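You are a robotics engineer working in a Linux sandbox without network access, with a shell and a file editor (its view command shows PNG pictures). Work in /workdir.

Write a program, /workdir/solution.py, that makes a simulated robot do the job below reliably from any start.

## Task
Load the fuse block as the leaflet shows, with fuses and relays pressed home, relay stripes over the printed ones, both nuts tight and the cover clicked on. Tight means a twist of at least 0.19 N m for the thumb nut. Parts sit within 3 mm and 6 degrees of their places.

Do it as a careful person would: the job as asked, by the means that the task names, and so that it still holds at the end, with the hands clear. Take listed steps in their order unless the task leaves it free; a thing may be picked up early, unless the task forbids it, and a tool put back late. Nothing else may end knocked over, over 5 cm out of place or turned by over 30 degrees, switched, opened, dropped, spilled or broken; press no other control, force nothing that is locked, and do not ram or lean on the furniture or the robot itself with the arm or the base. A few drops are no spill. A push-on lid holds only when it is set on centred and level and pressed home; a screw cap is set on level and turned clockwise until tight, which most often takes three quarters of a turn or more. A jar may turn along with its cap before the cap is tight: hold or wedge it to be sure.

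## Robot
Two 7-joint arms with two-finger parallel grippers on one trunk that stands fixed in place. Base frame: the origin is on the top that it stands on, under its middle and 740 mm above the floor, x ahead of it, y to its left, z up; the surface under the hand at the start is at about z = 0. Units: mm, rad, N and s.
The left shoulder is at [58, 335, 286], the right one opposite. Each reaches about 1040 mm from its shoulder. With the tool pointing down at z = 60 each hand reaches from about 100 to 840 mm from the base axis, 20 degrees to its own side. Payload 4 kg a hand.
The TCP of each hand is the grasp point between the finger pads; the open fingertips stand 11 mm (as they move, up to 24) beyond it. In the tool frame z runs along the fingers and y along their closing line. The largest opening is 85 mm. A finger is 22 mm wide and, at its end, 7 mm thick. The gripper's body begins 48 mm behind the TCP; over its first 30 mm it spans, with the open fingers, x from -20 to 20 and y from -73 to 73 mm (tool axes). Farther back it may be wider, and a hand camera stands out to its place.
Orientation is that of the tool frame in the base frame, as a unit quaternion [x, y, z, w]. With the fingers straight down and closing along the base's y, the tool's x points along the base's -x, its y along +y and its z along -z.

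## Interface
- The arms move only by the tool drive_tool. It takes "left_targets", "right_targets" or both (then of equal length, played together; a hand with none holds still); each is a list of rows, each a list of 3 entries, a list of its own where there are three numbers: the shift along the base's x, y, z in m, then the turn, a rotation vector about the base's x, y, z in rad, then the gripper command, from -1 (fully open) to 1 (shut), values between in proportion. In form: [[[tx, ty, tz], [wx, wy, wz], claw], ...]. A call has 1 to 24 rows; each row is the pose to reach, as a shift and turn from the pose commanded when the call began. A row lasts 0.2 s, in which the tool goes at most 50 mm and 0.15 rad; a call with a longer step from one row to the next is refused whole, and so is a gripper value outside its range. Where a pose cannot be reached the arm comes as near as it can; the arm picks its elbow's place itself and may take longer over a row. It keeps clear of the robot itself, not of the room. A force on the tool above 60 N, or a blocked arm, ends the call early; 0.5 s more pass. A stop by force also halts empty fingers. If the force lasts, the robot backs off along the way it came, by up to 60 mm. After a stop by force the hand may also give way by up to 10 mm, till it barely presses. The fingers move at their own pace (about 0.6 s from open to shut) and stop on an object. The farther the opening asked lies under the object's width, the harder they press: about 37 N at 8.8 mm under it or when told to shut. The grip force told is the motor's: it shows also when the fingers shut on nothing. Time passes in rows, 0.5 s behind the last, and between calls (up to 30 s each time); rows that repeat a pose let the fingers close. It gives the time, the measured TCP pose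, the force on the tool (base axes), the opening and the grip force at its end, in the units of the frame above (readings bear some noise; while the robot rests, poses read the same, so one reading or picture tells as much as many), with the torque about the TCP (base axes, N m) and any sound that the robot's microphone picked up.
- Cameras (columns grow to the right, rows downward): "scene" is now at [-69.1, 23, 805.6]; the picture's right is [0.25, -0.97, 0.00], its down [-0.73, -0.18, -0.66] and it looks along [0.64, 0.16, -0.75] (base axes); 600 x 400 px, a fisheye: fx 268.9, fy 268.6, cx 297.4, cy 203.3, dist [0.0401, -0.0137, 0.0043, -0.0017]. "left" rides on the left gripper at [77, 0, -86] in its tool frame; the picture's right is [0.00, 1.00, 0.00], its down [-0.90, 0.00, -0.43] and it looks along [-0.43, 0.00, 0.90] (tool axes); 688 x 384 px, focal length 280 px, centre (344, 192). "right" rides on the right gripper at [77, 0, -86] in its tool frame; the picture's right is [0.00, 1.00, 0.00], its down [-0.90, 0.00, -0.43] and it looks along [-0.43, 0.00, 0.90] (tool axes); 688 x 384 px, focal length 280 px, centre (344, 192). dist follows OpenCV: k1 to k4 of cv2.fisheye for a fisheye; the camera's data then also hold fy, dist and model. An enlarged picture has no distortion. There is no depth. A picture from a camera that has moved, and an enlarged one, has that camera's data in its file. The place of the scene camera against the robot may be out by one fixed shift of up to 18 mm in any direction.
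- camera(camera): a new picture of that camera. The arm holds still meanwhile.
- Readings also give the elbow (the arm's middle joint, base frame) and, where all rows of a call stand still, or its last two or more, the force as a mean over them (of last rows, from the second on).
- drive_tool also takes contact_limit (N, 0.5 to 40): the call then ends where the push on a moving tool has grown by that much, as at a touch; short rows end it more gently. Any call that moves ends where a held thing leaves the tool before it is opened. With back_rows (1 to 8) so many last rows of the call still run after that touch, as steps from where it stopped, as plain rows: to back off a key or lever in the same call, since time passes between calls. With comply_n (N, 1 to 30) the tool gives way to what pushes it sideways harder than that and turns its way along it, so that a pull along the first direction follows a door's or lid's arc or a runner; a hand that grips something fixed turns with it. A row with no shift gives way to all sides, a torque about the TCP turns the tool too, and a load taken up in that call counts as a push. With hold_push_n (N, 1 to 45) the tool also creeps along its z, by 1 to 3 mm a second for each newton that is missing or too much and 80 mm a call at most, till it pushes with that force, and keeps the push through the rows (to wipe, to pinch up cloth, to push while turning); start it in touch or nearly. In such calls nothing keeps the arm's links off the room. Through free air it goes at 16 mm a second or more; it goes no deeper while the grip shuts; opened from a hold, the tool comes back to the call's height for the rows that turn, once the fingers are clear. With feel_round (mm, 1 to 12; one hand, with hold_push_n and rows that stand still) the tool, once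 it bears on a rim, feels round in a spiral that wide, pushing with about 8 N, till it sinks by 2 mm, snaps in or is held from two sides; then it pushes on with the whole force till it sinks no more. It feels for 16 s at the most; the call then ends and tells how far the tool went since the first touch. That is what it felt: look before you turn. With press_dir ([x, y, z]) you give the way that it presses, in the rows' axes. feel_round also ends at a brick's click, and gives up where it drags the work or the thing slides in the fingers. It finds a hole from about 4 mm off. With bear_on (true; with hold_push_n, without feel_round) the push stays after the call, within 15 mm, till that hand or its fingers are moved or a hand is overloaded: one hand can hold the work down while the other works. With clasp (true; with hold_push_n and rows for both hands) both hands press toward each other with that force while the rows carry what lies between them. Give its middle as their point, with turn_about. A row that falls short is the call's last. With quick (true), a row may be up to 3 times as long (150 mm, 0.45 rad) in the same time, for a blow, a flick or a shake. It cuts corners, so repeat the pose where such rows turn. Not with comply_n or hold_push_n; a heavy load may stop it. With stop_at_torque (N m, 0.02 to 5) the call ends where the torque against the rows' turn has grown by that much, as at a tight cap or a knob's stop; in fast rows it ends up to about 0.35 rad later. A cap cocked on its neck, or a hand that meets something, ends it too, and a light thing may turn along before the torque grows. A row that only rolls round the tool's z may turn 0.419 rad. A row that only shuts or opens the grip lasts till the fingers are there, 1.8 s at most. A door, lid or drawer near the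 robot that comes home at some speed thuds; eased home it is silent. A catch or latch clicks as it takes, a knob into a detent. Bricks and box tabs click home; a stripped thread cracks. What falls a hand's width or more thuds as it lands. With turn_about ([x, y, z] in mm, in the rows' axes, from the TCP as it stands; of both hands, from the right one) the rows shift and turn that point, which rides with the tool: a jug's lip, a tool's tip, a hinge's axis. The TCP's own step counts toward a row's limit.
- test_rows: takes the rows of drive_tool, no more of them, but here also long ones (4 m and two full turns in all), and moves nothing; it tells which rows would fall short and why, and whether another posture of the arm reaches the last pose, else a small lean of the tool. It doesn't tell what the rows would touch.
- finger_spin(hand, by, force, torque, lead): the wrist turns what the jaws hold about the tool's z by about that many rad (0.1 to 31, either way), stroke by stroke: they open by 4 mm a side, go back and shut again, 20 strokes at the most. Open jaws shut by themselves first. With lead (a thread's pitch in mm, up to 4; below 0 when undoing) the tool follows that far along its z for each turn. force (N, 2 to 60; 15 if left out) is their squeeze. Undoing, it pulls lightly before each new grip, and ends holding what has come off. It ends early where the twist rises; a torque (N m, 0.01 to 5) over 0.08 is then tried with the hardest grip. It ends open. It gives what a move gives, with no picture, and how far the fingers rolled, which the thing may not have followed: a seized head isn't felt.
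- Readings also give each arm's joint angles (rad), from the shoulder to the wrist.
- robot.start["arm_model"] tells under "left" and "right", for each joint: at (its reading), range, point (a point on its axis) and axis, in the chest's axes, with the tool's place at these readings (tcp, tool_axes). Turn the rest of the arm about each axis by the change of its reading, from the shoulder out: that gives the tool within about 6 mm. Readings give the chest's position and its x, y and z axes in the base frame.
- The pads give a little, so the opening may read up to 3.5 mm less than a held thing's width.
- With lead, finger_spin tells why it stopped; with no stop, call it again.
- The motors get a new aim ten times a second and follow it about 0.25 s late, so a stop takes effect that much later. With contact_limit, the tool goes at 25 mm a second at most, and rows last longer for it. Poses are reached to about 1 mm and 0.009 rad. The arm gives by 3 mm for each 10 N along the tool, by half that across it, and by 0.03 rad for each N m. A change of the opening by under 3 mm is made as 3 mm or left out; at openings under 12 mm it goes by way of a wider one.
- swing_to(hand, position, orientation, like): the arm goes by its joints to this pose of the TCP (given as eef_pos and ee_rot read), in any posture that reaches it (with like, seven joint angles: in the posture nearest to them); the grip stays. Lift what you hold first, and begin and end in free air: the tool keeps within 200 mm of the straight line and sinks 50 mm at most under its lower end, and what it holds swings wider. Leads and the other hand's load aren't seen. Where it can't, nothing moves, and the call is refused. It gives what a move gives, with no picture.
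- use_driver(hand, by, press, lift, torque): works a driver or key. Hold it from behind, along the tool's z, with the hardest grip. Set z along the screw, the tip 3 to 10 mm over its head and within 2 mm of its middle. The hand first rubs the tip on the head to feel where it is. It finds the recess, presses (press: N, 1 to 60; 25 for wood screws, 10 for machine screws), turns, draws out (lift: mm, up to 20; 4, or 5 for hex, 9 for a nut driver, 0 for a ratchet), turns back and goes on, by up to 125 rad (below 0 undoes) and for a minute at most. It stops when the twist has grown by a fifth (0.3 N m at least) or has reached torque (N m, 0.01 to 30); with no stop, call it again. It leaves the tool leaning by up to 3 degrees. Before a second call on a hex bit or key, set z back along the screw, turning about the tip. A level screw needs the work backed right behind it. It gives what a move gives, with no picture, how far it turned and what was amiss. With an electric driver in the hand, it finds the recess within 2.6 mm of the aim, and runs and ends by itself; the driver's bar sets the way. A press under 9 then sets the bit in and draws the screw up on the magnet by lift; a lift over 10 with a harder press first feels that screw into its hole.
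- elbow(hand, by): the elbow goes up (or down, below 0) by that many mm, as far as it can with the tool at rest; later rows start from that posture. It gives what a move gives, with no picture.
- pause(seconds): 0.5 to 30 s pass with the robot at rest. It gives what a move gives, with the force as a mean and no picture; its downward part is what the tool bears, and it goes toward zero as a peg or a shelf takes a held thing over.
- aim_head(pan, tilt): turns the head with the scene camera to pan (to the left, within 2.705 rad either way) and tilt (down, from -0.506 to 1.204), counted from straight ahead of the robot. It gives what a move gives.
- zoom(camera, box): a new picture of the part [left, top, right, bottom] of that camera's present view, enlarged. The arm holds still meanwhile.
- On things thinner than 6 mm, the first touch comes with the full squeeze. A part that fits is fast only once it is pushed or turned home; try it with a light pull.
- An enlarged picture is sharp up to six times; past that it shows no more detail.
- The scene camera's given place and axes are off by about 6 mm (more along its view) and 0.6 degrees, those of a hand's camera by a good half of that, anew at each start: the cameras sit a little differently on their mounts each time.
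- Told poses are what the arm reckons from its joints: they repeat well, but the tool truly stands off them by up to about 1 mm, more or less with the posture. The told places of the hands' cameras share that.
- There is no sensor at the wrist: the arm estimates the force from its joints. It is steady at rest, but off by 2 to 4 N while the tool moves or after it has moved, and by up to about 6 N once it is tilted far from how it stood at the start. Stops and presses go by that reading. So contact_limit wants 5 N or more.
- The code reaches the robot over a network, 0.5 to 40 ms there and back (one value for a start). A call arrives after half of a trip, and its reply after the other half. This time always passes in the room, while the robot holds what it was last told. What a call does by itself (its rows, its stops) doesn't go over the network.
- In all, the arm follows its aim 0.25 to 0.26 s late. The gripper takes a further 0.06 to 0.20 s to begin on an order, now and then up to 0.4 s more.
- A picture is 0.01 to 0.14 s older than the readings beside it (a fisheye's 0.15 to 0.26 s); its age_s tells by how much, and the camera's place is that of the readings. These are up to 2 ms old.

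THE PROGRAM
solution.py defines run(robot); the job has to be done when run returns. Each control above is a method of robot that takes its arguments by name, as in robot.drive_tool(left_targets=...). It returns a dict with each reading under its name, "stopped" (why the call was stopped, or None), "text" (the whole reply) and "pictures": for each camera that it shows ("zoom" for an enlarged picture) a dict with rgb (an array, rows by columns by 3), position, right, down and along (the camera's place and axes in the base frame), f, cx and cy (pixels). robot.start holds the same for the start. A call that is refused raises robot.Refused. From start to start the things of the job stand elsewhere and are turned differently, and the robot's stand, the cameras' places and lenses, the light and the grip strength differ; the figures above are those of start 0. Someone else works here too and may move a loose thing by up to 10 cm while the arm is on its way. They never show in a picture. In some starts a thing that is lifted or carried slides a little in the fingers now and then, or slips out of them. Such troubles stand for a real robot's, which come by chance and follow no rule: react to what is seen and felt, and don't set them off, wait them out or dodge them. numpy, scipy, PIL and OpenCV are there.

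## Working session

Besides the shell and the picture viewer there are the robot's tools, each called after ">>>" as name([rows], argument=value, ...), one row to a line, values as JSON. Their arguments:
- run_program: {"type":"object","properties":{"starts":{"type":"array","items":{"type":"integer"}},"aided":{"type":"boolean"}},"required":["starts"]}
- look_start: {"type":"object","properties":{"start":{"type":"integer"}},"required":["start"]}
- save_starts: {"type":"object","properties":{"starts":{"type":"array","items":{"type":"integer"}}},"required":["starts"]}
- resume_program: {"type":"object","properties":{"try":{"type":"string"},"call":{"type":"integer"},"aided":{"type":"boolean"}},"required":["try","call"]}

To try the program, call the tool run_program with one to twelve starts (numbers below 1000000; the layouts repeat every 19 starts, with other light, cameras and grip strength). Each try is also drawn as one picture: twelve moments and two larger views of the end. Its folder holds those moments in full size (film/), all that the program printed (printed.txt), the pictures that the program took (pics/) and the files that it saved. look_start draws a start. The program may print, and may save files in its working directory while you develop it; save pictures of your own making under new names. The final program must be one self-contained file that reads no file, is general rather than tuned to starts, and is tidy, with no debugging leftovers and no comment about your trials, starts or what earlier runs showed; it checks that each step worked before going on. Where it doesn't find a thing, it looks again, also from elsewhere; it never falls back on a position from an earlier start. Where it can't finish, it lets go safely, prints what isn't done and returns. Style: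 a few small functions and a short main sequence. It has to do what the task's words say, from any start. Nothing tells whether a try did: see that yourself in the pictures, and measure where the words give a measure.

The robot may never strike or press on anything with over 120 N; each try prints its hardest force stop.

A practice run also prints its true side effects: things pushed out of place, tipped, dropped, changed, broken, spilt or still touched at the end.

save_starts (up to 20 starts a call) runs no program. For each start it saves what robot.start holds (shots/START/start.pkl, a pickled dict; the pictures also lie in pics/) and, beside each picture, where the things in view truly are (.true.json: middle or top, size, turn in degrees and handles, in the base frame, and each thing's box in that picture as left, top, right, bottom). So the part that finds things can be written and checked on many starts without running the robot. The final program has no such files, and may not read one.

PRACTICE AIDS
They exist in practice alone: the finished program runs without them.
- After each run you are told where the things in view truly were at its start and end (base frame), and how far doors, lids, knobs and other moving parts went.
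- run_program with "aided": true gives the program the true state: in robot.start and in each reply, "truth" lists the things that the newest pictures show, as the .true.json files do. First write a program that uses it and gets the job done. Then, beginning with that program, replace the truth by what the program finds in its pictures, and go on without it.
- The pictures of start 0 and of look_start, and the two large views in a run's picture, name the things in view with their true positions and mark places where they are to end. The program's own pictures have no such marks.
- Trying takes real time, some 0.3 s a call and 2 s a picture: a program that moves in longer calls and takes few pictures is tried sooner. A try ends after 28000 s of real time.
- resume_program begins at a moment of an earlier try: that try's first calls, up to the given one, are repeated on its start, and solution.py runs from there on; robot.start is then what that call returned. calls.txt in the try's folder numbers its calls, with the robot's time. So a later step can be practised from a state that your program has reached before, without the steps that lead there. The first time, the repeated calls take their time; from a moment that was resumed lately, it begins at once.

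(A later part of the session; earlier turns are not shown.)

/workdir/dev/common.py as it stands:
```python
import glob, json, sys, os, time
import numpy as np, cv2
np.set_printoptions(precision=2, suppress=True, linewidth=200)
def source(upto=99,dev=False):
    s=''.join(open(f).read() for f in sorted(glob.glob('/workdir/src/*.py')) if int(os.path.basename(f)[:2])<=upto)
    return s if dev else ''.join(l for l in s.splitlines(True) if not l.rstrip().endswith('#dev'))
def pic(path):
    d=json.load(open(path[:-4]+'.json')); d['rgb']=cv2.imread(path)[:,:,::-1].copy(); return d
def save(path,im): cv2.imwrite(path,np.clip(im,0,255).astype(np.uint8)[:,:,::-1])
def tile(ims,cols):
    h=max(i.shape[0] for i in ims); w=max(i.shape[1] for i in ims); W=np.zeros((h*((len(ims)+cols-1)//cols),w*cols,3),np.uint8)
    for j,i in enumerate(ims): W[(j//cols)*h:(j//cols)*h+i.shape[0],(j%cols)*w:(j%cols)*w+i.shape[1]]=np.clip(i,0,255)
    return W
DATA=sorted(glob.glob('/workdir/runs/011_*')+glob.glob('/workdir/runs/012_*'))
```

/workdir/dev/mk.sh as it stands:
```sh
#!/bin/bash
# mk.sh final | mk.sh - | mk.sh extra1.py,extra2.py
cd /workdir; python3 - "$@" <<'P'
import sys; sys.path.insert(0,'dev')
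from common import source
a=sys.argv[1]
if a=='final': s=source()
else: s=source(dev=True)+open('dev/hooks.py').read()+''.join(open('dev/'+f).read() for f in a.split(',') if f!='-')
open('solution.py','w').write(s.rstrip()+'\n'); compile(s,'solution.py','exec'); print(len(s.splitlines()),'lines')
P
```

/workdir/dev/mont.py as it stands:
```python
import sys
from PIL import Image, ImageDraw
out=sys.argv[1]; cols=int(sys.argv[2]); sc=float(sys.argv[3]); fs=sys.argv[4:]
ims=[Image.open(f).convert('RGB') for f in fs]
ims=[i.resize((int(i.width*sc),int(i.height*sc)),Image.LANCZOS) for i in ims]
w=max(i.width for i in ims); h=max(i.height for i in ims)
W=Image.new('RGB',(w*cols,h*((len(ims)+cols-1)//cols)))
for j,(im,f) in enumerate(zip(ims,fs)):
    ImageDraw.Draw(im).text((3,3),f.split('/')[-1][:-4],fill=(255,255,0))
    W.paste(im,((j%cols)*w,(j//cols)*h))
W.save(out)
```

View /workdir/pics/m.png

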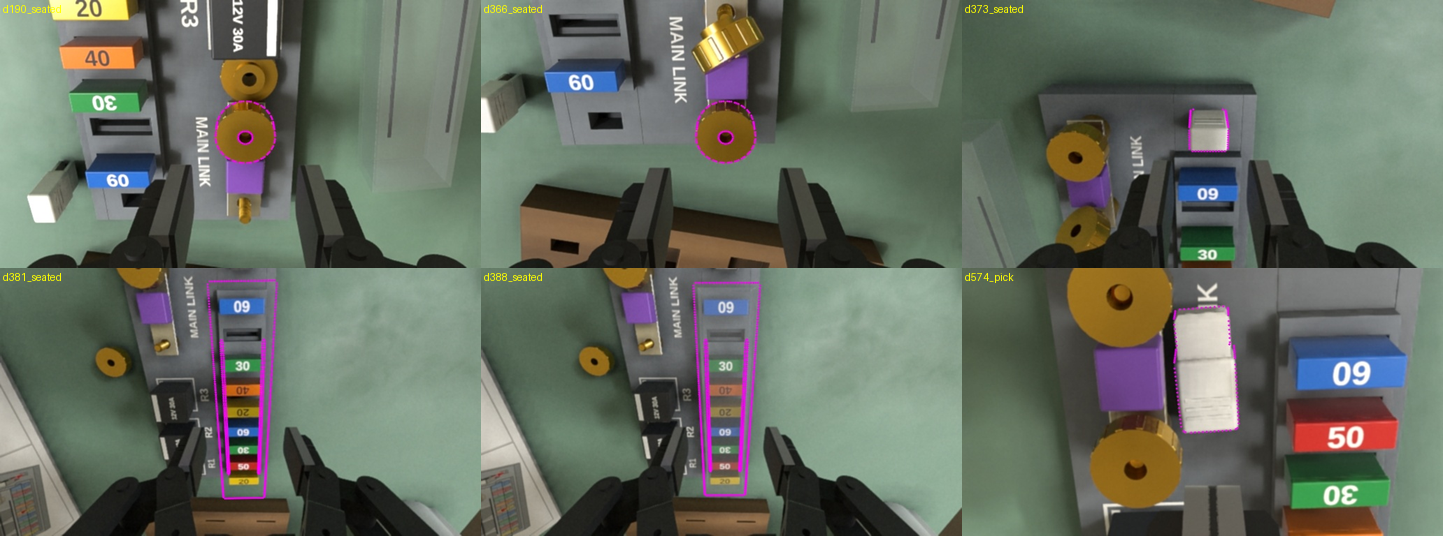

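```bash
cd /workdir && grep -n "PLAN\|PRINT" runs/049_start63/log.txt | sed -n '/main link/,$p' | cut -c1-150; n=$(grep -n "PLAN nut" runs/049_start63/log.txt | head -1 | cut -d: -f1); tail -n +$n runs/049_start63/log.txt | grep "examine\|located" | awk '{s=$0; match(s,/at \[[^]]*\]/); t=substr(s,RSTART+4,RLENGTH-5); split(t,a," "); if (a[1]>335 && a[1]<400 && a[2]>-50 && a[2]<20) print}' | cut -c1-170 | head -30
```

```text
333:[1150|2009] PLAN main link right w 18.0 m 6 z [ 0. -0. -1.] landing None
338:[1164|2034] PRINT main link: DROPPED rim at 16.1
343:[1179|2056] PRINT main link: the part is stuck half way
348:[1199|2087] PLAN main link right w 18.0 m 6 z [ 0.  0. -1.] landing None
361:[1224|2127] PLAN nut 1 right w 26.0 m 6 z [ 0.  0. -1.] landing None
366:[1238|2147] PRINT nut 1: DROPPED rim at 7.9
371:[1250|2164] PRINT nut 1: the part is not in its seat
383:[1292|2228] PLAN nut 1 right w 26.0 m 6 z [ 0. -0. -1.] landing None
544:[1847|3038] PRINT nut 2: the part is not in sight
701:[2363|3728] PRINT nut 2: the part is not in sight
708:[2374|3741] PLAN fuse puller right w 18.0 m 6 z [ 0.02 -0.02 -1.  ] landing None
713:[2389|3769] PRINT fuse puller: DROPPED rim at 16.3
718:[2401|3785] PRINT fuse puller: the part is not in its seat
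885:[3018|4734] PLAN fuse puller right w 18.0 m 6 z [-0.24  0.3  -0.92] landing None
888:[3029|4755] PRINT fuse puller: the fingers came down on something
926:[3164|4996] PLAN fuse puller right w 18.0 m 6 z [ 0.09  0.04 -1.  ] landing None
937:[3213|5069] PRINT fuse puller: the part is stuck half way
942:[3237|5116] PLAN fuse puller right w 18.0 m 6 z [ 0.  0. -1.] landing None
956:[3290|5208] PLAN cover left w 41.0 m 6 z [-0.  0. -1.] landing None
966:[3315|5241] PRINT Not done: nut 2
[1264|2183] examine d172 q 0.35 at [371.4 -21.4  13. ] up [1. 0. 0.] 89.38 0.24918593 False
[1266|2185] located d173 q 0.39 at [368.3 -14.   28.9] up [1. 0. 0.] 98.07 0.24029863 15.91 0.48 [1.   0.01 0.  ]
[1349|2311] examine d194 q 0.41 at [380.5  -9.1  13. ] up [1. 0. 0.] 126.62 0.3755144 False
[1351|2312] located d195 q 0.29 at [355.5 -14.9  62.2] up [1. 0. 0.] 159.94 0.29661787 48.92 0.37 [ 0.98 -0.15 -0.09]
[1386|2354] examine d208 q 0.3 at [378.  -19.4  13. ] up [1. 0. 0.] 162.44 0.43951154 False
[1388|2356] located d209 q 0.4 at [369.3 -13.1  29.3] up [1. 0. 0.] 178.59 0.42785835 16.13 0.52 [ 0.98  0.2  -0.04]
[1444|2445] examine d219 q 0.32 at [373.3 -21.7  13. ] up [1. 0. 0.] 118.54 0.32433212 False
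[1446|2446] located d220 q 0.39 at [368.5 -13.3  33.6] up [1. 0. 0.] 145.17 0.37165666 19.82 0.5 [ 0.96 -0.17  0.22]
[1453|2458] examine d221 q 0.2 at [384.9  16.9  13. ] up [1. 0. 0.] -112.0 -0.4168073 False
[1473|2484] examine d225 q 0.22 at [381.3 -21.9  13. ] up [1. 0. 0.] -32.11 -0.119518906 False
[1475|2485] located d226 q 0.4 at [368.3 -11.8  30.4] up [1. 0. 0.] 101.66 0.23779736 16.77 0.48 [ 0.99  0.02 -0.15]
[1526|2566] examine d235 q 0.22 at [379.8  -6.5  13. ] up [1. 0. 0.] 13.33 0.05131455 False
[1528|2567] located d236 q 0.0 at [370.1  -4.1  18.1] up [0. 0. 1.] 122.74 0.27507606 8.73 0.0 [ 0.09 -0.1   0.99]
[1575|2642] examine d249 q 0.19 at [374.6   1.1   5. ] up [-0. -0. -1.] 66.27 0.16928005 False
[1577|2643] located d250 q 0.3 at [371.1 -10.   29.2] up [1. 0. 0.] 128.64 0.29037416 15.36 0.38 [ 0.85  0.4  -0.33]
[1651|2758] examine d265 q 0.18 at [377.6   2.9  13. ] up [1. 0. 0.] 115.77 0.27023146 False
[1653|2760] located d266 q 0.35 at [368.4 -12.7  34.3] up [0. 0. 1.] 160.46 0.25405565 25.04 0.45 [0.05 0.09 0.99]
[1728|2882] examine d280 q 0.2 at [379.6 -36.5   5. ] up [-0. -0. -1.] -5.03 -0.011577686 False
[1751|2922] examine d283 q 0.2 at [379.2   8.4   5. ] up [-0. -0. -1.] 95.14 0.21956787 False
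[1753|2924] located d284 q 0.36 at [369.7 -11.8  30.2] up [-0. -0. -1.] 152.75 0.26950157 24.43 0.46 [-0.03 -0.05 -1.  ]
[1815|2997] examine d303 q 0.35 at [378.5   4.3   9. ] up [0. 0. 1.] 127.93 0.27931303 False
[1817|2999] located d304 q 0.33 at [369.  -12.5  33. ] up [1. 0. 0.] 143.4 0.29390574 19.46 0.42 [ 0.99 -0.07  0.14]
[1883|3076] examine d323 q 0.34 at [381.6  -9.8   5. ] up [-0. -0. -1.] 171.98 0.4292959 False
[1885|3077] located d324 q 0.34 at [368.1 -11.8  32.3] up [-0. -0. -1.] 171.4 0.33204252 26.08 0.44 [-0.02  0.09 -1.  ]
[1920|3119] examine d337 q 0.3 at [377.8 -19.4  13. ] up [1. 0. 0.] 163.19 0.44154456 False
[1922|3120] located d338 q 0.48 at [369.3 -12.9  29.3] up [1. 0. 0.] 182.43 0.43435058 16.07 0.61 [ 1.   -0.   -0.05]
[1974|3207] examine d348 q 0.2 at [385.5  16.9  13. ] up [1. 0. 0.] -117.73 -0.44748884 False
[1976|3209] located d349 q 0.36 at [370.3 -11.8  30.1] up [-0. -0. -1.] 120.56 0.252056 22.86 0.46 [ 0.16  0.08 -0.98]
[1983|3221] examine d350 q 0.34 at [373.  -22.1  13. ] up [1. 0. 0.] 104.18 0.28051883 False
[1985|3223] located d351 q 0.0 at [372.8 -18.5  17.7] up [1. 0. 0.] 111.05 0.292396 4.42 0.0 [ 1.   -0.01  0.06]
```

```bash
cd /workdir && d=runs/049_start63; python3 dev/mont.py pics/m.png 3 0.7 $d/d173*.jpg $d/d209*.jpg $d/d220*.jpg $d/d266*.jpg $d/d324*.jpg $d/d338*.jpg
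```

```text
(no output)
```

View /workdir/pics/m.png

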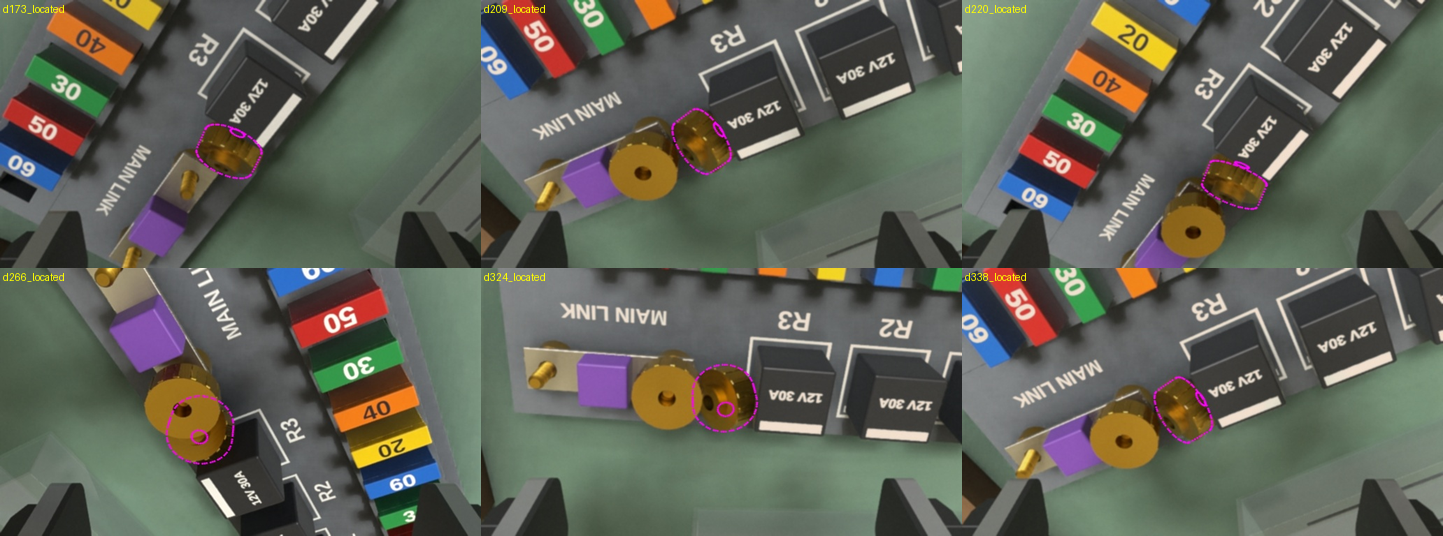

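```bash
cd /workdir && dev/mk.sh final && cp solution.py /tmp/final_a.py && python3 -m pyflakes solution.py 2>&1 | head; awk 'length>120' solution.py | wc -l; dev/mk.sh - && cp -r src /tmp/src_050
```

```text
1788 lines
python3.13: No module named pyflakes
2
1864 lines
```

>>> run_program(starts=[74,75,76,77,78,79,80,81,82,83,84,85])

```text
start 74: the program ran to its end; ended at 3229 s after 1908 calls; force stops 0; side effects: none; picture: runs/050_start74/film.png
truly, at the start (base frame, mm): fuse block middle [323.0, 141.0, 23.0], turned -91.0 degrees; main fuse link middle [273.0, -163.0, 8.0], turned 82.0 degrees; yellow fuse middle [374.0, 441.0, 5.0], turned -158.0 degrees; red fuse middle [220.0, 64.0, 5.0], turned 59.0 degrees; green fuse middle [568.0, 301.0, 5.0], turned -46.0 degrees; blue fuse middle [243.0, 453.0, 5.0], turned -161.0 degrees; yellow fuse middle [191.0, 341.0, 5.0], turned -92.0 degrees; orange fuse middle [467.0, 283.0, 5.0], turned -76.0 degrees; green fuse middle [130.0, 67.0, 5.0], turned 135.0 degrees; red fuse middle [140.0, 247.0, 5.0], turned 99.0 degrees; blue fuse middle [558.0, 244.0, 5.0], turned -84.0 degrees; relay middle [294.0, -28.0, 14.0], turned -175.0 degrees; relay middle [214.0, 194.0, 14.0], turned 156.0 degrees; relay middle [407.0, -156.0, 14.0], turned 162.0 degrees; thumb nut middle [100.0, 144.0, 7.0], turned 130.0 degrees; thumb nut middle [367.0, -209.0, 7.0], turned -65.0 degrees
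truly, at the end (base frame, mm): fuse block middle [321.0, 140.0, 23.0], turned -93.0 degrees; main fuse link middle [348.0, 72.0, 35.0], turned 86.0 degrees; fuse puller middle [285.0, 44.0, 25.0], turned 86.0 degrees; yellow fuse middle [295.0, 234.0, 27.0], turned -93.0 degrees; red fuse middle [294.0, 214.0, 27.0], turned -93.0 degrees; green fuse middle [293.0, 194.0, 27.0], turned -93.0 degrees; blue fuse middle [292.0, 174.0, 27.0], turned 87.0 degrees; yellow fuse middle [291.0, 154.0, 27.0], turned 87.0 degrees; orange fuse middle [290.0, 134.0, 27.0], turned -93.0 degrees; green fuse middle [289.0, 114.0, 27.0], turned -93.0 degrees; red fuse middle [288.0, 94.0, 27.0], turned 87.0 degrees; blue fuse middle [287.0, 74.0, 27.0], turned -93.0 degrees; relay middle [353.0, 187.0, 28.0], turned -93.0 degrees; relay middle [356.0, 229.0, 27.0], turned -93.0 degrees; relay middle [351.0, 145.0, 28.0], turned -93.0 degrees; thumb nut middle [349.0, 97.0, 37.0], turned 159.0 degrees
green fuse 7: stopped (right hand): the held thing left the tool; the commanded pose is now the measured one
green fuse 7: stopped (left hand): the held thing left the tool; the commanded pose is now the measured one
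nut 2: stopped in row 6 (right hand): the held thing left the tool; the commanded pose is now the measured one
The fuse block is loaded.

start 75: the program ran to its end; ended at 3216 s after 1933 calls; force stops 0; side effects: none; picture: runs/050_start75/film.png
truly, at the start (base frame, mm): fuse block middle [295.0, -49.0, 23.0], turned -92.0 degrees; main fuse link middle [146.0, -378.0, 8.0], turned -161.0 degrees; fuse puller middle [243.0, 115.0, 19.0], turned -61.0 degrees; yellow fuse middle [290.0, 310.0, 5.0], turned -169.0 degrees; red fuse middle [94.0, 105.0, 5.0], turned 177.0 degrees; green fuse middle [411.0, 283.0, 5.0], turned -89.0 degrees; blue fuse middle [16.0, 201.0, 5.0], turned -121.0 degrees; yellow fuse middle [406.0, 108.0, 5.0], turned 89.0 degrees; orange fuse middle [154.0, 175.0, 5.0], turned 102.0 degrees; green fuse middle [131.0, -24.0, 5.0], turned 83.0 degrees; red fuse middle [478.0, 231.0, 5.0], turned -76.0 degrees; blue fuse middle [438.0, 172.0, 5.0], turned -168.0 degrees; relay middle [195.0, 65.0, 14.0], turned -62.0 degrees; relay middle [136.0, -211.0, 14.0], turned 166.0 degrees; relay middle [192.0, -277.0, 14.0], turned 139.0 degrees; thumb nut middle [117.0, -108.0, 7.0], turned 23.0 degrees
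truly, at the end (base frame, mm): fuse block middle [297.0, -50.0, 23.0], turned -91.0 degrees; main fuse link middle [326.0, -118.0, 35.0], turned 88.0 degrees; fuse puller middle [264.0, -148.0, 25.0], turned 88.0 degrees; yellow fuse middle [267.0, -38.0, 27.0], turned 89.0 degrees; red fuse middle [268.0, 22.0, 27.0], turned 89.0 degrees; green fuse middle [268.0, 2.0, 27.0], turned -91.0 degrees; blue fuse middle [267.0, -18.0, 27.0], turned 89.0 degrees; yellow fuse middle [269.0, 42.0, 27.0], turned -91.0 degrees; orange fuse middle [266.0, -58.0, 27.0], turned 89.0 degrees; green fuse middle [266.0, -78.0, 27.0], turned 89.0 degrees; red fuse middle [266.0, -98.0, 27.0], turned -91.0 degrees; blue fuse middle [265.0, -118.0, 27.0], turned -91.0 degrees; relay middle [330.0, 39.0, 27.0], turned -91.0 degrees; relay middle [329.0, -3.0, 28.0], turned -92.0 degrees; relay middle [328.0, -45.0, 28.0], turned -92.0 degrees; thumb nut middle [325.0, -143.0, 37.0], turned -8.0 degrees
main link: the fingers came down on something
main link: the fingers came down on something
main link: out of reach
The fuse block is loaded.

start 76: the program ran to its end; ended at 3079 s after 1789 calls; force stops 0; side effects: none; picture: runs/050_start76/film.png
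truly, at the start (base frame, mm): fuse block middle [329.0, 52.0, 23.0], turned 91.0 degrees; main fuse link middle [446.0, -267.0, 8.0], turned 30.0 degrees; yellow fuse middle [222.0, -29.0, 5.0], turned 156.0 degrees; red fuse middle [65.0, 109.0, 5.0], turned 162.0 degrees; green fuse middle [186.0, 418.0, 5.0], turned -39.0 degrees; blue fuse middle [389.0, 447.0, 5.0], turned 63.0 degrees; yellow fuse middle [463.0, 266.0, 5.0], turned -34.0 degrees; orange fuse middle [407.0, 65.0, 5.0], turned 13.0 degrees; green fuse middle [438.0, 171.0, 5.0], turned -6.0 degrees; red fuse middle [163.0, 125.0, 5.0], turned -83.0 degrees; blue fuse middle [126.0, 280.0, 5.0], turned 42.0 degrees; relay middle [289.0, -298.0, 14.0], turned -2.0 degrees; relay middle [480.0, -164.0, 14.0], turned -128.0 degrees; relay middle [199.0, 91.0, 14.0], turned -101.0 degrees; thumb nut middle [149.0, -5.0, 7.0], turned 159.0 degrees; thumb nut middle [189.0, 60.0, 7.0], turned -172.0 degrees
truly, at the end (base frame, mm): fuse block middle [324.0, 55.0, 23.0], turned 94.0 degrees; main fuse link middle [289.0, 119.0, 35.0], turned 94.0 degrees; fuse puller middle [348.0, 155.0, 25.0], turned -86.0 degrees; yellow fuse middle [356.0, 45.0, 27.0], turned 94.0 degrees; red fuse middle [360.0, -15.0, 27.0], turned 94.0 degrees; green fuse middle [353.0, 85.0, 27.0], turned 94.0 degrees; blue fuse middle [357.0, 25.0, 27.0], turned -86.0 degrees; yellow fuse middle [361.0, -35.0, 27.0], turned -86.0 degrees; orange fuse middle [354.0, 65.0, 27.0], turned -86.0 degrees; green fuse middle [358.0, 5.0, 27.0], turned -86.0 degrees; red fuse middle [352.0, 105.0, 27.0], turned 94.0 degrees; blue fuse middle [350.0, 125.0, 27.0], turned -86.0 degrees; relay middle [294.0, 47.0, 28.0], turned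 94.0 degrees; relay middle [300.0, -37.0, 27.0], turned 93.0 degrees; relay middle [297.0, 5.0, 28.0], turned 94.0 degrees; thumb nut middle [288.0, 145.0, 37.0], turned 88.0 degrees
yellow fuse 1: the fingers missed the part
red fuse 2: the fingers came down on something
relay 3: stopped (left hand): the held thing left the tool; the commanded pose is now the measured one
The fuse block is loaded.

start 77: the program ran to its end; ended at 2826 s after 1679 calls; force stops 0; side effects: none; picture: runs/050_start77/film.png
truly, at the start (base frame, mm): fuse block middle [323.0, -55.0, 23.0], turned -88.0 degrees; main fuse link middle [346.0, -286.0, 8.0], turned -161.0 degrees; fuse puller middle [474.0, -247.0, 19.0], turned 60.0 degrees; yellow fuse middle [254.0, 303.0, 5.0], turned 122.0 degrees; red fuse middle [122.0, 162.0, 5.0], turned 165.0 degrees; green fuse middle [185.0, 1.0, 5.0], turned -8.0 degrees; blue fuse middle [495.0, 240.0, 5.0], turned -37.0 degrees; yellow fuse middle [179.0, 59.0, 5.0], turned -162.0 degrees; orange fuse middle [450.0, 305.0, 5.0], turned 56.0 degrees; green fuse middle [480.0, 178.0, 5.0], turned 104.0 degrees; red fuse middle [106.0, 29.0, 5.0], turned -168.0 degrees; blue fuse middle [326.0, 307.0, 5.0], turned -112.0 degrees; relay middle [265.0, -280.0, 14.0], turned 58.0 degrees; relay middle [171.0, -345.0, 14.0], turned 159.0 degrees; relay middle [342.0, -383.0, 14.0], turned 22.0 degrees; thumb nut middle [491.0, -111.0, 7.0], turned 77.0 degrees
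truly, at the end (base frame, mm): fuse block middle [323.0, -67.0, 23.0], turned -88.0 degrees; main fuse link middle [355.0, -132.0, 35.0], turned -88.0 degrees; fuse puller middle [295.0, -166.0, 25.0], turned 92.0 degrees; yellow fuse middle [289.0, 24.0, 27.0], turned 92.0 degrees; red fuse middle [290.0, 4.0, 27.0], turned 92.0 degrees; green fuse middle [293.0, -96.0, 27.0], turned 92.0 degrees; blue fuse middle [291.0, -36.0, 27.0], turned -88.0 degrees; yellow fuse middle [291.0, -56.0, 27.0], turned -88.0 degrees; orange fuse middle [292.0, -76.0, 27.0], turned -88.0 degrees; green fuse middle [290.0, -16.0, 27.0], turned -88.0 degrees; red fuse middle [293.0, -116.0, 27.0], turned 92.0 degrees; blue fuse middle [293.0, -136.0, 27.0], turned 92.0 degrees; relay middle [350.0, 24.0, 27.0], turned -88.0 degrees; relay middle [351.0, -18.0, 28.0], turned -88.0 degrees; relay middle [352.0, -60.0, 28.0], turned -88.0 degrees; thumb nut middle [354.0, -108.0, 37.0], turned -2.0 degrees
The fuse block is loaded.

start 78: the program ran to its end; ended at 4117 s after 2365 calls; force stops 0; side effects: none; picture: runs/050_start78/film.png
truly, at the start (base frame, mm): fuse block middle [330.0, 20.0, 23.0], turned -90.0 degrees; main fuse link middle [237.0, -264.0, 8.0], turned -160.0 degrees; fuse puller middle [324.0, -331.0, 19.0], turned 20.0 degrees; yellow fuse middle [169.0, 50.0, 5.0], turned -1.0 degrees; red fuse middle [498.0, 287.0, 5.0], turned -118.0 degrees; green fuse middle [392.0, 364.0, 5.0], turned -81.0 degrees; blue fuse middle [167.0, 296.0, 5.0], turned -172.0 degrees; yellow fuse middle [416.0, 66.0, 5.0], turned -1.0 degrees; orange fuse middle [232.0, 54.0, 5.0], turned -83.0 degrees; green fuse middle [94.0, 65.0, 5.0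], turned 109.0 degrees; red fuse middle [216.0, -43.0, 5.0], turned 39.0 degrees; blue fuse middle [126.0, 229.0, 5.0], turned 36.0 degrees; relay middle [145.0, -48.0, 14.0], turned -42.0 degrees; relay middle [193.0, -200.0, 14.0], turned -87.0 degrees; relay middle [123.0, -258.0, 19.0], turned -82.0 degrees; thumb nut middle [126.0, -230.0, 7.0], turned 1.0 degrees
truly, at the end (base frame, mm): fuse block middle [325.0, 21.0, 23.0], turned -92.0 degrees; main fuse link middle [353.0, -47.0, 35.0], turned 88.0 degrees; yellow fuse middle [296.0, 114.0, 27.0], turned -92.0 degrees; red fuse middle [296.0, 94.0, 27.0], turned -92.0 degrees; green fuse middle [295.0, 74.0, 27.0], turned -92.0 degrees; blue fuse middle [292.0, -46.0, 27.0], turned 88.0 degrees; yellow fuse middle [294.0, 34.0, 27.0], turned -92.0 degrees; orange fuse middle [294.0, 14.0, 27.0], turned -92.0 degrees; green fuse middle [293.0, -6.0, 27.0], turned 88.0 degrees; red fuse middle [293.0, -26.0, 27.0], turned 88.0 degrees; blue fuse middle [295.0, 54.0, 27.0], turned 88.0 degrees; relay middle [356.0, 68.0, 28.0], turned -92.0 degrees; relay middle [357.0, 110.0, 27.0], turned -92.0 degrees; relay middle [355.0, 26.0, 28.0], turned -92.0 degrees; thumb nut middle [352.0, -72.0, 37.0], turned -169.0 degrees; thumb nut middle [354.0, -22.0, 37.0], turned -10.0 degrees
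nut 2: stopped in row 4 (left hand): the held thing left the tool; the commanded pose is now the measured one
The fuse block is loaded.

start 79: the program ran to its end; ended at 3046 s after 1748 calls; force stops 0; side effects: none; picture: runs/050_start79/film.png
truly, at the start (base frame, mm): fuse block middle [250.0, -9.0, 23.0], turned 88.0 degrees; main fuse link middle [270.0, -248.0, 8.0], turned 69.0 degrees; fuse puller middle [193.0, -250.0, 19.0], turned -54.0 degrees; yellow fuse middle [207.0, 237.0, 5.0], turned -105.0 degrees; red fuse middle [147.0, 115.0, 5.0], turned -101.0 degrees; green fuse middle [429.0, 335.0, 5.0], turned -9.0 degrees; blue fuse middle [365.0, -6.0, 5.0], turned 11.0 degrees; yellow fuse middle [300.0, 145.0, 5.0], turned 159.0 degrees; orange fuse middle [491.0, 122.0, 5.0], turned 9.0 degrees; green fuse middle [383.0, 104.0, 5.0], turned -84.0 degrees; red fuse middle [308.0, 366.0, 5.0], turned 92.0 degrees; blue fuse middle [488.0, 190.0, 5.0], turned -155.0 degrees; relay middle [383.0, -346.0, 14.0], turned -96.0 degrees; relay middle [268.0, -344.0, 14.0], turned -85.0 degrees; relay middle [461.0, -211.0, 14.0], turned 159.0 degrees; thumb nut middle [140.0, -224.0, 7.0], turned 99.0 degrees
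truly, at the end (base frame, mm): fuse block middle [244.0, 4.0, 23.0], turned 89.0 degrees; main fuse link middle [215.0, 71.0, 35.0], turned -91.0 degrees; yellow fuse middle [275.0, -9.0, 27.0], turned 89.0 degrees; red fuse middle [276.0, 51.0, 27.0], turned 89.0 degrees; green fuse middle [276.0, 31.0, 27.0], turned -91.0 degrees; blue fuse middle [276.0, 71.0, 27.0], turned 89.0 degrees; yellow fuse middle [274.0, -89.0, 27.0], turned -91.0 degrees; orange fuse middle [275.0, 11.0, 27.0], turned -91.0 degrees; green fuse middle [274.0, -49.0, 27.0], turned -91.0 degrees; red fuse middle [274.0, -69.0, 27.0], turned -91.0 degrees; blue fuse middle [275.0, -29.0, 27.0], turned -91.0 degrees; relay middle [213.0, -86.0, 27.0], turned 90.0 degrees; relay middle [213.0, -44.0, 28.0], turned 89.0 degrees; relay middle [214.0, -2.0, 28.0], turned 89.0 degrees; thumb nut middle [215.0, 96.0, 37.0], turned -5.0 degrees; thumb nut middle [215.0, 46.0, 37.0], turned 74.0 degrees
yellow fuse 5: stopped in row 4 (right hand): the held thing left the tool; the commanded pose is now the measured one
The fuse block is loaded.

start 80: the program ran to its end; ended at 4890 s after 2671 calls; force stops 0; side effects: none; picture: runs/050_start80/film.png
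truly, at the start (base frame, mm): fuse block middle [306.0, -58.0, 23.0], turned -88.0 degrees; main fuse link middle [292.0, -355.0, 8.0], turned -54.0 degrees; yellow fuse middle [136.0, 271.0, 5.0], turned 78.0 degrees; red fuse middle [235.0, 237.0, 5.0], turned 47.0 degrees; green fuse middle [139.0, 108.0, 5.0], turned -146.0 degrees; blue fuse middle [58.0, 118.0, 5.0], turned -43.0 degrees; yellow fuse middle [489.0, 264.0, 5.0], turned 87.0 degrees; orange fuse middle [320.0, 265.0, 5.0], turned 63.0 degrees; green fuse middle [201.0, -42.0, 5.0], turned 140.0 degrees; red fuse middle [110.0, -50.0, 5.0], turned 51.0 degrees; blue fuse middle [383.0, 293.0, 5.0], turned 54.0 degrees; relay middle [361.0, -410.0, 14.0], turned -56.0 degrees; relay middle [449.0, -419.0, 14.0], turned 10.0 degrees; relay middle [209.0, -360.0, 14.0], turned -135.0 degrees; thumb nut middle [204.0, -95.0, 7.0], turned 4.0 degrees; thumb nut middle [139.0, -186.0, 7.0], turned 21.0 degrees
truly, at the end (base frame, mm): fuse block middle [308.0, -64.0, 23.0], turned -88.0 degrees; main fuse link middle [340.0, -129.0, 35.0], turned 91.0 degrees; fuse puller middle [280.0, -163.0, 25.0], turned -89.0 degrees; yellow fuse middle [277.0, -53.0, 27.0], turned 92.0 degrees; red fuse middle [279.0, -113.0, 27.0], turned 92.0 degrees; blue fuse middle [279.0, -133.0, 27.0], turned 92.0 degrees; yellow fuse middle [274.0, 27.0, 27.0], turned -88.0 degrees; orange fuse middle [278.0, -73.0, 27.0], turned -88.0 degrees; green fuse middle [278.0, -93.0, 27.0], turned 92.0 degrees; blue fuse middle [276.0, -33.0, 27.0], turned 92.0 degrees; relay middle [336.0, -15.0, 28.0], turned -88.0 degrees; relay middle [338.0, -57.0, 28.0], turned -88.0 degrees; relay middle [335.0, 27.0, 27.0],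 turned -88.0 degrees; thumb nut middle [341.0, -155.0, 37.0], turned -44.0 degrees; thumb nut middle [339.0, -105.0, 37.0], turned -169.0 degrees; fuse cover middle [460.0, -58.0, 21.0], turned -86.0 degrees
red fuse 2: the fingers missed the part
blue fuse 4: stopped (left hand): the held thing left the tool; the commanded pose is now the measured one
relay 1: stopped (left hand): the held thing left the tool; the commanded pose is now the measured one
relay 1: the part does not click home
main link: the fingers missed the part
fuse puller: stopped in row 4 (left hand): the held thing left the tool; the commanded pose is now the measured one
cover: stopped (right hand): the held thing left the tool; the commanded pose is now the measured one
cover: the part is not in its seat
cover: the fingers missed the part
solution.py:566: RuntimeWarning: invalid value encountered in sqrt
  return np.sqrt(57.15 ** 2 - (opening / 2 - 4.9) ** 2) - 32.6
cover: the fingers missed the part
cover: the fingers missed the part
cover: the fingers missed the part
Not done: cover

start 81: the program ran to its end; ended at 4318 s after 2391 calls; force stops 0; side effects: none; picture: runs/050_start81/film.png
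truly, at the start (base frame, mm): fuse block middle [337.0, -53.0, 23.0], turned 90.0 degrees; main fuse link middle [579.0, -316.0, 8.0], turned -27.0 degrees; fuse puller middle [228.0, -353.0, 19.0], turned 0.0 degrees; yellow fuse middle [246.0, 308.0, 5.0], turned 29.0 degrees; red fuse middle [168.0, -9.0, 5.0], turned 62.0 degrees; green fuse middle [230.0, -124.0, 5.0], turned 84.0 degrees; blue fuse middle [314.0, 263.0, 5.0], turned 173.0 degrees; yellow fuse middle [104.0, -84.0, 5.0], turned -42.0 degrees; orange fuse middle [432.0, 251.0, 5.0], turned -105.0 degrees; green fuse middle [439.0, 47.0, 5.0], turned 92.0 degrees; red fuse middle [473.0, 53.0, 5.0], turned 165.0 degrees; blue fuse middle [108.0, 76.0, 5.0], turned -125.0 degrees; relay middle [432.0, -321.0, 14.0], turned -32.0 degrees; relay middle [173.0, -230.0, 14.0], turned 76.0 degrees; relay middle [432.0, -213.0, 14.0], turned -177.0 degrees; thumb nut middle [293.0, -345.0, 7.0], turned -1.0 degrees
truly, at the end (base frame, mm): fuse block middle [232.0, -77.0, 23.0], turned 2.0 degrees; main fuse link middle [298.0, -45.0, 35.0], turned 2.0 degrees; yellow fuse middle [140.0, -110.0, 27.0], turned 2.0 degrees; red fuse middle [160.0, -110.0, 27.0], turned 2.0 degrees; green fuse middle [180.0, -109.0, 27.0], turned 2.0 degrees; blue fuse middle [300.0, -106.0, 27.0], turned 2.0 degrees; yellow fuse middle [220.0, -108.0, 27.0], turned 2.0 degrees; orange fuse middle [240.0, -107.0, 27.0], turned -178.0 degrees; green fuse middle [260.0, -107.0, 27.0], turned -178.0 degrees; red fuse middle [280.0, -107.0, 27.0], turned -178.0 degrees; blue fuse middle [200.0, -109.0, 27.0], turned -178.0 degrees; relay middle [225.0, -47.0, 27.0], turned 1.0 degrees; relay middle [141.0, -49.0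, 27.0], turned 2.0 degrees; relay middle [183.0, -48.0, 27.0], turned 1.0 degrees; thumb nut middle [323.0, -44.0, 37.0], turned -114.0 degrees; thumb nut middle [273.0, -45.0, 37.0], turned 42.0 degrees
yellow fuse 5: stopped in row 6 (left hand): the held thing left the tool; the commanded pose is now the measured one
orange fuse 6: stopped (left hand): the held thing left the tool; the commanded pose is now the measured one
relay 1: stopped in row 5 (left hand): the held thing left the tool; the commanded pose is now the measured one
relay 1: the part is not in its seat
relay 1: the block is no longer there
relay 1: the block is no longer there
relay 1: the part does not click home
relay 1: something lies in the way
main link: stopped in row 3 (right hand): the held thing left the tool; the commanded pose is now the measured one
fuse puller: stopped (right hand): the held thing left the tool; the commanded pose is now the measured one
fuse puller: the part is not in its seat
cover: stopped (right hand): the held thing left the tool; the commanded pose is now the measured one
cover: the part is not in its seat
cover: the part is no longer there
cover: the part is not in sight
Not done: relay 1, cover

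start 82: the program ran to its end; ended at 2796 s after 1630 calls; force stops 0; side effects: none; picture: runs/050_start82/film.png
truly, at the start (base frame, mm): fuse block middle [339.0, 10.0, 23.0], turned -94.0 degrees; main fuse link middle [392.0, -259.0, 8.0], turned 5.0 degrees; fuse puller middle [465.0, -334.0, 19.0], turned -19.0 degrees; yellow fuse middle [138.0, 8.0, 5.0], turned 84.0 degrees; red fuse middle [360.0, 330.0, 5.0], turned 77.0 degrees; green fuse middle [190.0, 25.0, 5.0], turned -171.0 degrees; blue fuse middle [251.0, 318.0, 5.0], turned 172.0 degrees; yellow fuse middle [489.0, 309.0, 5.0], turned 45.0 degrees; orange fuse middle [123.0, 134.0, 5.0], turned -30.0 degrees; green fuse middle [285.0, 159.0, 5.0], turned -37.0 degrees; red fuse middle [474.0, 212.0, 5.0], turned -11.0 degrees; blue fuse middle [206.0, 133.0, 5.0], turned 60.0 degrees; relay middle [226.0, -247.0, 14.0], turned -152.0 degrees; relay middle [160.0, -216.0, 14.0], turned -48.0 degrees; relay middle [265.0, -313.0, 14.0], turned 88.0 degrees; thumb nut middle [487.0, -214.0, 7.0], turned 116.0 degrees
truly, at the end (base frame, mm): fuse block middle [340.0, 7.0, 23.0], turned -95.0 degrees; main fuse link middle [363.0, -62.0, 35.0], turned 85.0 degrees; yellow fuse middle [310.0, 21.0, 27.0], turned -95.0 degrees; red fuse middle [305.0, -39.0, 27.0], turned -95.0 degrees; green fuse middle [313.0, 61.0, 27.0], turned -95.0 degrees; blue fuse middle [304.0, -59.0, 27.0], turned 85.0 degrees; yellow fuse middle [316.0, 101.0, 27.0], turned -95.0 degrees; orange fuse middle [308.0, 1.0, 27.0], turned 85.0 degrees; green fuse middle [306.0, -19.0, 27.0], turned -95.0 degrees; red fuse middle [315.0, 81.0, 27.0], turned -95.0 degrees; blue fuse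 middle [311.0, 41.0, 27.0], turned 85.0 degrees; relay middle [373.0, 52.0, 28.0], turned -95.0 degrees; relay middle [370.0, 10.0, 28.0], turned -95.0 degrees; relay middle [377.0, 94.0, 27.0], turned -95.0 degrees; thumb nut middle [366.0, -38.0, 37.0], turned -26.0 degrees; thumb nut middle [362.0, -88.0, 37.0], turned -145.0 degrees
The fuse block is loaded.

start 83: the program ran to its end; ended at 3157 s after 1841 calls; force stops 0; side effects: none; picture: runs/050_start83/film.png
truly, at the start (base frame, mm): fuse block middle [333.0, -46.0, 23.0], turned -91.0 degrees; main fuse link middle [444.0, -365.0, 8.0], turned 98.0 degrees; fuse puller middle [483.0, -215.0, 19.0], turned -6.0 degrees; yellow fuse middle [119.0, 218.0, 5.0], turned 106.0 degrees; red fuse middle [157.0, 20.0, 5.0], turned 49.0 degrees; green fuse middle [163.0, 78.0, 5.0], turned -138.0 degrees; blue fuse middle [188.0, 290.0, 5.0], turned -57.0 degrees; yellow fuse middle [372.0, 340.0, 5.0], turned 83.0 degrees; orange fuse middle [223.0, -28.0, 5.0], turned 9.0 degrees; green fuse middle [442.0, 80.0, 5.0], turned 88.0 degrees; red fuse middle [236.0, 86.0, 5.0], turned 133.0 degrees; blue fuse middle [396.0, 270.0, 5.0], turned 85.0 degrees; relay middle [348.0, -374.0, 14.0], turned 175.0 degrees; relay middle [244.0, -361.0, 14.0], turned 21.0 degrees; relay middle [293.0, -333.0, 14.0], turned -161.0 degrees; thumb nut middle [171.0, -125.0, 7.0], turned -160.0 degrees
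truly, at the end (base frame, mm): fuse block middle [332.0, -53.0, 23.0], turned -94.0 degrees; main fuse link middle [358.0, -122.0, 35.0], turned 86.0 degrees; fuse puller middle [295.0, -149.0, 25.0], turned -94.0 degrees; yellow fuse middle [303.0, -39.0, 27.0], turned 86.0 degrees; red fuse middle [306.0, 21.0, 27.0], turned -94.0 degrees; green fuse middle [300.0, -79.0, 27.0], turned -94.0 degrees; blue fuse middle [304.0, -19.0, 27.0], turned 86.0 degrees; yellow fuse middle [308.0, 41.0, 27.0], turned -94.0 degrees; orange fuse middle [301.0, -59.0, 27.0], turned 86.0 degrees; green fuse middle [305.0, 1.0, 27.0], turned -94.0 degrees; red fuse middle [299.0, -99.0, 27.0], turned 86.0 degrees; blue fuse middle [297.0, -119.0, 27.0], turned -94.0 degrees; relay middle [363.0, -49.0, 29.0], turned -94.0 degrees; relay middle [365.0, -7.0, 27.0], turned -94.0 degrees; relay middle [368.0, 35.0, 27.0], turned -92.0 degrees; thumb nut middle [357.0, -147.0, 37.0], turned 40.0 degrees
red fuse 2: the fingers missed the part
main link: the part is stuck half way
cover: the part does not click home
cover: the part is not in its seat
The fuse block is loaded.

start 84: the program ran to its end; ended at 3515 s after 2035 calls; force stops 0; side effects: none; picture: runs/050_start84/film.png
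truly, at the start (base frame, mm): fuse block middle [277.0, 38.0, 23.0], turned -94.0 degrees; main fuse link middle [69.0, -171.0, 8.0], turned 75.0 degrees; fuse puller middle [295.0, -228.0, 19.0], turned 51.0 degrees; yellow fuse middle [411.0, 210.0, 5.0], turned -159.0 degrees; red fuse middle [109.0, 198.0, 5.0], turned -2.0 degrees; green fuse middle [157.0, 308.0, 5.0], turned 116.0 degrees; blue fuse middle [408.0, 145.0, 5.0], turned -125.0 degrees; yellow fuse middle [224.0, 352.0, 5.0], turned -81.0 degrees; orange fuse middle [36.0, 242.0, 5.0], turned 41.0 degrees; green fuse middle [283.0, 377.0, 5.0], turned -17.0 degrees; red fuse middle [136.0, 130.0, 5.0], turned -47.0 degrees; blue fuse middle [361.0, 349.0, 5.0], turned 3.0 degrees; relay middle [170.0, 28.0, 14.0], turned -161.0 degrees; relay middle [122.0, -41.0, 14.0], turned -95.0 degrees; relay middle [423.0, -153.0, 14.0], turned -153.0 degrees; thumb nut middle [348.0, -335.0, 7.0], turned 36.0 degrees
truly, at the end (base frame, mm): fuse block middle [271.0, 34.0, 23.0], turned -96.0 degrees; main fuse link middle [293.0, -35.0, 35.0], turned -96.0 degrees; fuse puller middle [229.0, -60.0, 25.0], turned -96.0 degrees; yellow fuse middle [241.0, 49.0, 27.0], turned -96.0 degrees; red fuse middle [235.0, -10.0, 27.0], turned -96.0 degrees; green fuse middle [237.0, 9.0, 27.0], turned 84.0 degrees; blue fuse middle [233.0, -30.0, 27.0], turned 84.0 degrees; yellow fuse middle [250.0, 129.0, 27.0], turned 84.0 degrees; orange fuse middle [239.0, 29.0, 27.0], turned 84.0 degrees; green fuse middle [246.0, 89.0, 27.0], turned -96.0 degrees; red fuse middle [248.0, 109.0, 27.0], turned 84.0 degrees; blue fuse middle [243.0, 69.0, 27.0], turned -96.0 degrees; relay middle [301.0, 37.0, 28.0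], turned -95.0 degrees; relay middle [306.0, 78.0, 27.0], turned -96.0 degrees; relay middle [310.0, 120.0, 27.0], turned -96.0 degrees; thumb nut middle [296.0, -11.0, 37.0], turned 43.0 degrees
red fuse 2: stopped (left hand): the held thing left the tool; the commanded pose is now the measured one
red fuse 2: the fingers missed the part
blue fuse 4: stopped (right hand): the held thing left the tool; the commanded pose is now the measured one
blue fuse 4: the part is not in its seat
blue fuse 9: stopped (right hand): the held thing left the tool; the commanded pose is now the measured one
blue fuse 9: the part is not in its seat
relay 1: the fingers came down on something
nut 2: stopped in row 4 (right hand): the held thing left the tool; the commanded pose is now the measured one
The fuse block is loaded.

start 85: the program ran to its end; ended at 3209 s after 1887 calls; force stops 0; side effects: none; picture: runs/050_start85/film.png
truly, at the start (base frame, mm): fuse block middle [378.0, -208.0, 23.0], turned 89.0 degrees; main fuse link middle [175.0, -374.0, 8.0], turned 136.0 degrees; fuse puller middle [146.0, -262.0, 19.0], turned 99.0 degrees; yellow fuse middle [341.0, 163.0, 5.0], turned -95.0 degrees; red fuse middle [541.0, 147.0, 5.0], turned 17.0 degrees; green fuse middle [470.0, 131.0, 5.0], turned -29.0 degrees; blue fuse middle [192.0, 58.0, 5.0], turned -19.0 degrees; yellow fuse middle [492.0, -231.0, 5.0], turned -151.0 degrees; orange fuse middle [481.0, -69.0, 5.0], turned -57.0 degrees; green fuse middle [83.0, 98.0, 5.0], turned -104.0 degrees; red fuse middle [474.0, 24.0, 5.0], turned -91.0 degrees; blue fuse middle [374.0, -56.0, 5.0], turned -82.0 degrees; relay middle [445.0, -459.0, 14.0], turned -131.0 degrees; relay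 middle [244.0, -411.0, 14.0], turned 131.0 degrees; relay middle [374.0, -414.0, 14.0], turned 149.0 degrees; thumb nut middle [253.0, -473.0, 7.0], turned 74.0 degrees
truly, at the end (base frame, mm): fuse block middle [377.0, -205.0, 23.0], turned 88.0 degrees; main fuse link middle [350.0, -138.0, 35.0], turned 88.0 degrees; fuse puller middle [412.0, -108.0, 25.0], turned 88.0 degrees; yellow fuse middle [408.0, -218.0, 27.0], turned -92.0 degrees; red fuse middle [410.0, -158.0, 27.0], turned -92.0 degrees; green fuse middle [407.0, -258.0, 27.0], turned -92.0 degrees; blue fuse middle [411.0, -138.0, 27.0], turned -92.0 degrees; yellow fuse middle [405.0, -298.0, 27.0], turned -92.0 degrees; orange fuse middle [409.0, -198.0, 27.0], turned 88.0 degrees; green fuse middle [409.0, -178.0, 27.0], turned 88.0 degrees; red fuse middle [406.0, -278.0, 27.0], turned -92.0 degrees; blue fuse middle [407.0, -238.0, 27.0], turned 88.0 degrees; relay middle [346.0, -252.0, 28.0], turned 88.0 degrees; relay middle [344.0, -294.0, 27.0], turned 89.0 degrees; relay middle [347.0, -210.0, 27.0], turned 88.0 degrees; thumb nut middle [350.0, -112.0, 37.0], turned -142.0 degrees
yellow fuse 5: the fingers missed the part
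The fuse block is loaded.
```

```bash
cd /workdir; n=$(grep -n "PLAN cover" runs/050_start80/log.txt | head -1 | cut -d: -f1); tail -n +$((n-3)) runs/050_start80/log.txt | grep -v "survey\|find" | sed 's/  */ /g' | cut -c1-170 | head -70
```

```text
[1851|3232] spots 3968@441,-45 3524@439,-65
[1855|3240] examine d210 q 0.82 at [443.6 -51.8 15. ] up [0. 0. 1.] 3879.55 0.7905995 True
[1855|3240] PLAN cover right w 41.0 m 6 z [ 0. -0. -1.] landing None
[1859|3256] pick d211 q 0.92 at [443. -51.4 14.7] up [0. 0. 1.] 1 [0. 0. 1.]
[1865|3265] call right swing_to stopped (right hand): the held thing left the tool; the commanded pose is now the measured one
[1865|3265] swing off [276.49 -54.08 139.38] [417.2 -66. 208.4] [ 0.9 0.34 0. 2.07 -0. 0.73 0.71] [ 0.66 0.41 0.04 1.67 -0.02 1.06 -2.25]
[1865|3265] PRINT cover: stopped (right hand): the held thing left the tool; the commanded pose is now the measured one
[1876|3288] block d213 q 0.85 [-0.3 1.6 -0.2 0.2 -0.2 -0.4]
[1876|3288] seated d214 q 0.25 at [278. -53.4 37.1] up [0. 0. 1.] [-0. -0. 2.4 0. 0. 0. ]
[1876|3288] PRINT cover: the part is not in its seat
[1887|3306] spots 4714@451,-66
[1890|3308] examine d216 q 0.29 at [449.6 -63.9 15. ] up [0. 0. 1.] 2473.94 0.45767945 True
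[1892|3316] located d217 q 0.35 at [441.6 -61.9 15.7] up [0. 0. 1.] 1940.86 0.34433207 -2.97 0.71 [-0.01 0.14 0.99]
[1895|3322] spots
[1895|3322] spots 6690@453,-62
[1898|3326] examine d218 q 0.17 at [447.3 -63.1 15. ] up [0. 0. 1.] 2163.37 0.4415229 True
[1900|3333] located d219 q 0.36 at [450. -63.7 -0.4] up [0. 0. 1.] 2096.76 0.4548093 -19.54 0.72 [-0.02 0.13 0.99]
[1900|3333] spots 6690@453,-62
[1903|3339] examine d220 q 0.37 at [452.7 -60.9 15. ] up [0. 0. 1.] 4062.23 0.64546424 True
[1905|3348] located d221 q 0.45 at [445.7 -60. 20.1] up [0. 0. 1.] 4031.56 0.631549 1.25 0.85 [-0.01 -0.14 0.99]
[1909|3357] spots
[1915|3368] spots
[1920|3377] spots 3800@446,-62 -1148@158,-177
[1923|3381] examine d222 q 0.04 at [ 99. -116.7 15. ] up [0. 0. 1.] -2917.25 -0.5801893 True
[1929|3398] spots 2696@449,-55
[1935|3409] spots
[1942|3424] spots
[1949|3439] spots
[1953|3444] spots 310@496,-54
[1960|3455] examine d223 q 0.25 at [442.9 -63.7 15. ] up [0. 0. 1.] 1921.95 0.3633583 True
[1962|3462] located d224 q 0.37 at [445.7 -60. 35.1] up [0. 0. 1.] 1681.81 0.29179814 14.87 0.74 [0.02 0.16 0.99]
[1966|3469] spots
[1971|3476] spots
[1976|3482] spots
[1981|3490] spots 1143@45,186
[1987|3503] examine d225 q 0.0 at [-16. 178.5 15. ] up [0. 0. 1.] -2648.69 -0.47685447 True
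[1995|3528] spots 6739@452,-71 6216@452,-48
[2003|3543] examine d226 q 0.28 at [451.2 -71.5 15. ] up [0. 0. 1.] 2935.09 0.49038365 True
[2005|3551] located d227 q 0.37 at [446.9 -69.4 16. ] up [0. 0. 1.] 2905.15 0.5022901 -3.58 0.74 [-0.02 -0.13 0.99]
[2008|3555] examine d228 q 0.31 at [451.4 -75.6 15. ] up [0. 0. 1.] 2788.99 0.46199092 True
[2010|3564] located d229 q 0.33 at [446.9 -72.8 17.3] up [0. 0. 1.] 2711.05 0.45902464 -2.32 0.68 [-0.02 -0.13 0.99]
[2013|3569] spots 2457@449,-59 -285@155,-47
[2021|3584] examine d230 q 0.0 at [ 94.5 -108.5 15. ] up [0. 0. 1.] -3325.75 -0.6400476 True
[2024|3592] spots 667@450,-68
[2033|3610] spots 340@453,-57
[2042|3629] spots 736@450,-47
[2045|3634] spots 1849@469,-73
[2053|3647] examine d231 q 0.27 at [450.7 -70.7 15. ] up [0. 0. 1.] 2617.88 0.45615697 True
[2055|3655] located d232 q 0.4 at [442.8 -69.8 18.8] up [0. 0. 1.] 2127.37 0.35113245 0.59 0.79 [-0.02 0.08 1. ]
[2060|3663] spots
[2065|3671] spots
[2065|3671] PLAN cover right w 41.0 m 6 z [ 0.14 -0. -0.99] landing None
[2074|3683] pick d233 q 0.55 at [445.8 -61.9 7.9] up [0. 0. 1.] 2 [-0.02 -0.13 0.99]
[2077|3688] PRINT cover: the fingers missed the part
[2086|3699] spots 6795@457,-63
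[2090|3707] examine d235 q 0.16 at [451.3 -62.6 15. ] up [0. 0. 1.] 2212.98 0.45151833 True
[2092|3715] located d236 q 0.33 at [451.6 -66.1 42.7] up [0. 0. 1.] 1468.23 0.2480915 17.16 0.69 [ 0.11 -0.03 0.99]
[2092|3715] spots 6795@457,-63
[2095|3721] examine d237 q 0.38 at [456.8 -60.6 15. ] up [0. 0. 1.] 4057.55 0.6468276 True
[2097|3729] located d238 q 0.44 at [449.9 -59.7 20. ] up [0. 0. 1.] 4005.16 0.63106245 1.04 0.85 [-0.01 -0.13 0.99]
[2101|3738] spots
[2106|3748] spots
[2111|3756] spots 3868@451,-60 -1075@157,-138
[2114|3760] examine d239 q 0.04 at [ 97. -77.3 15. ] up [0. 0. 1.] -2914.53 -0.5794515 True
[2120|3778] spots 2754@454,-53
[2126|3788] spots
[2133|3802] spots
[2140|3817] spots
[2144|3822] spots 310@500,-52
[2150|3832] examine d240 q 0.24 at [447.3 -65.9 15. ] up [0. 0. 1.] 2001.01 0.37766218 True
```

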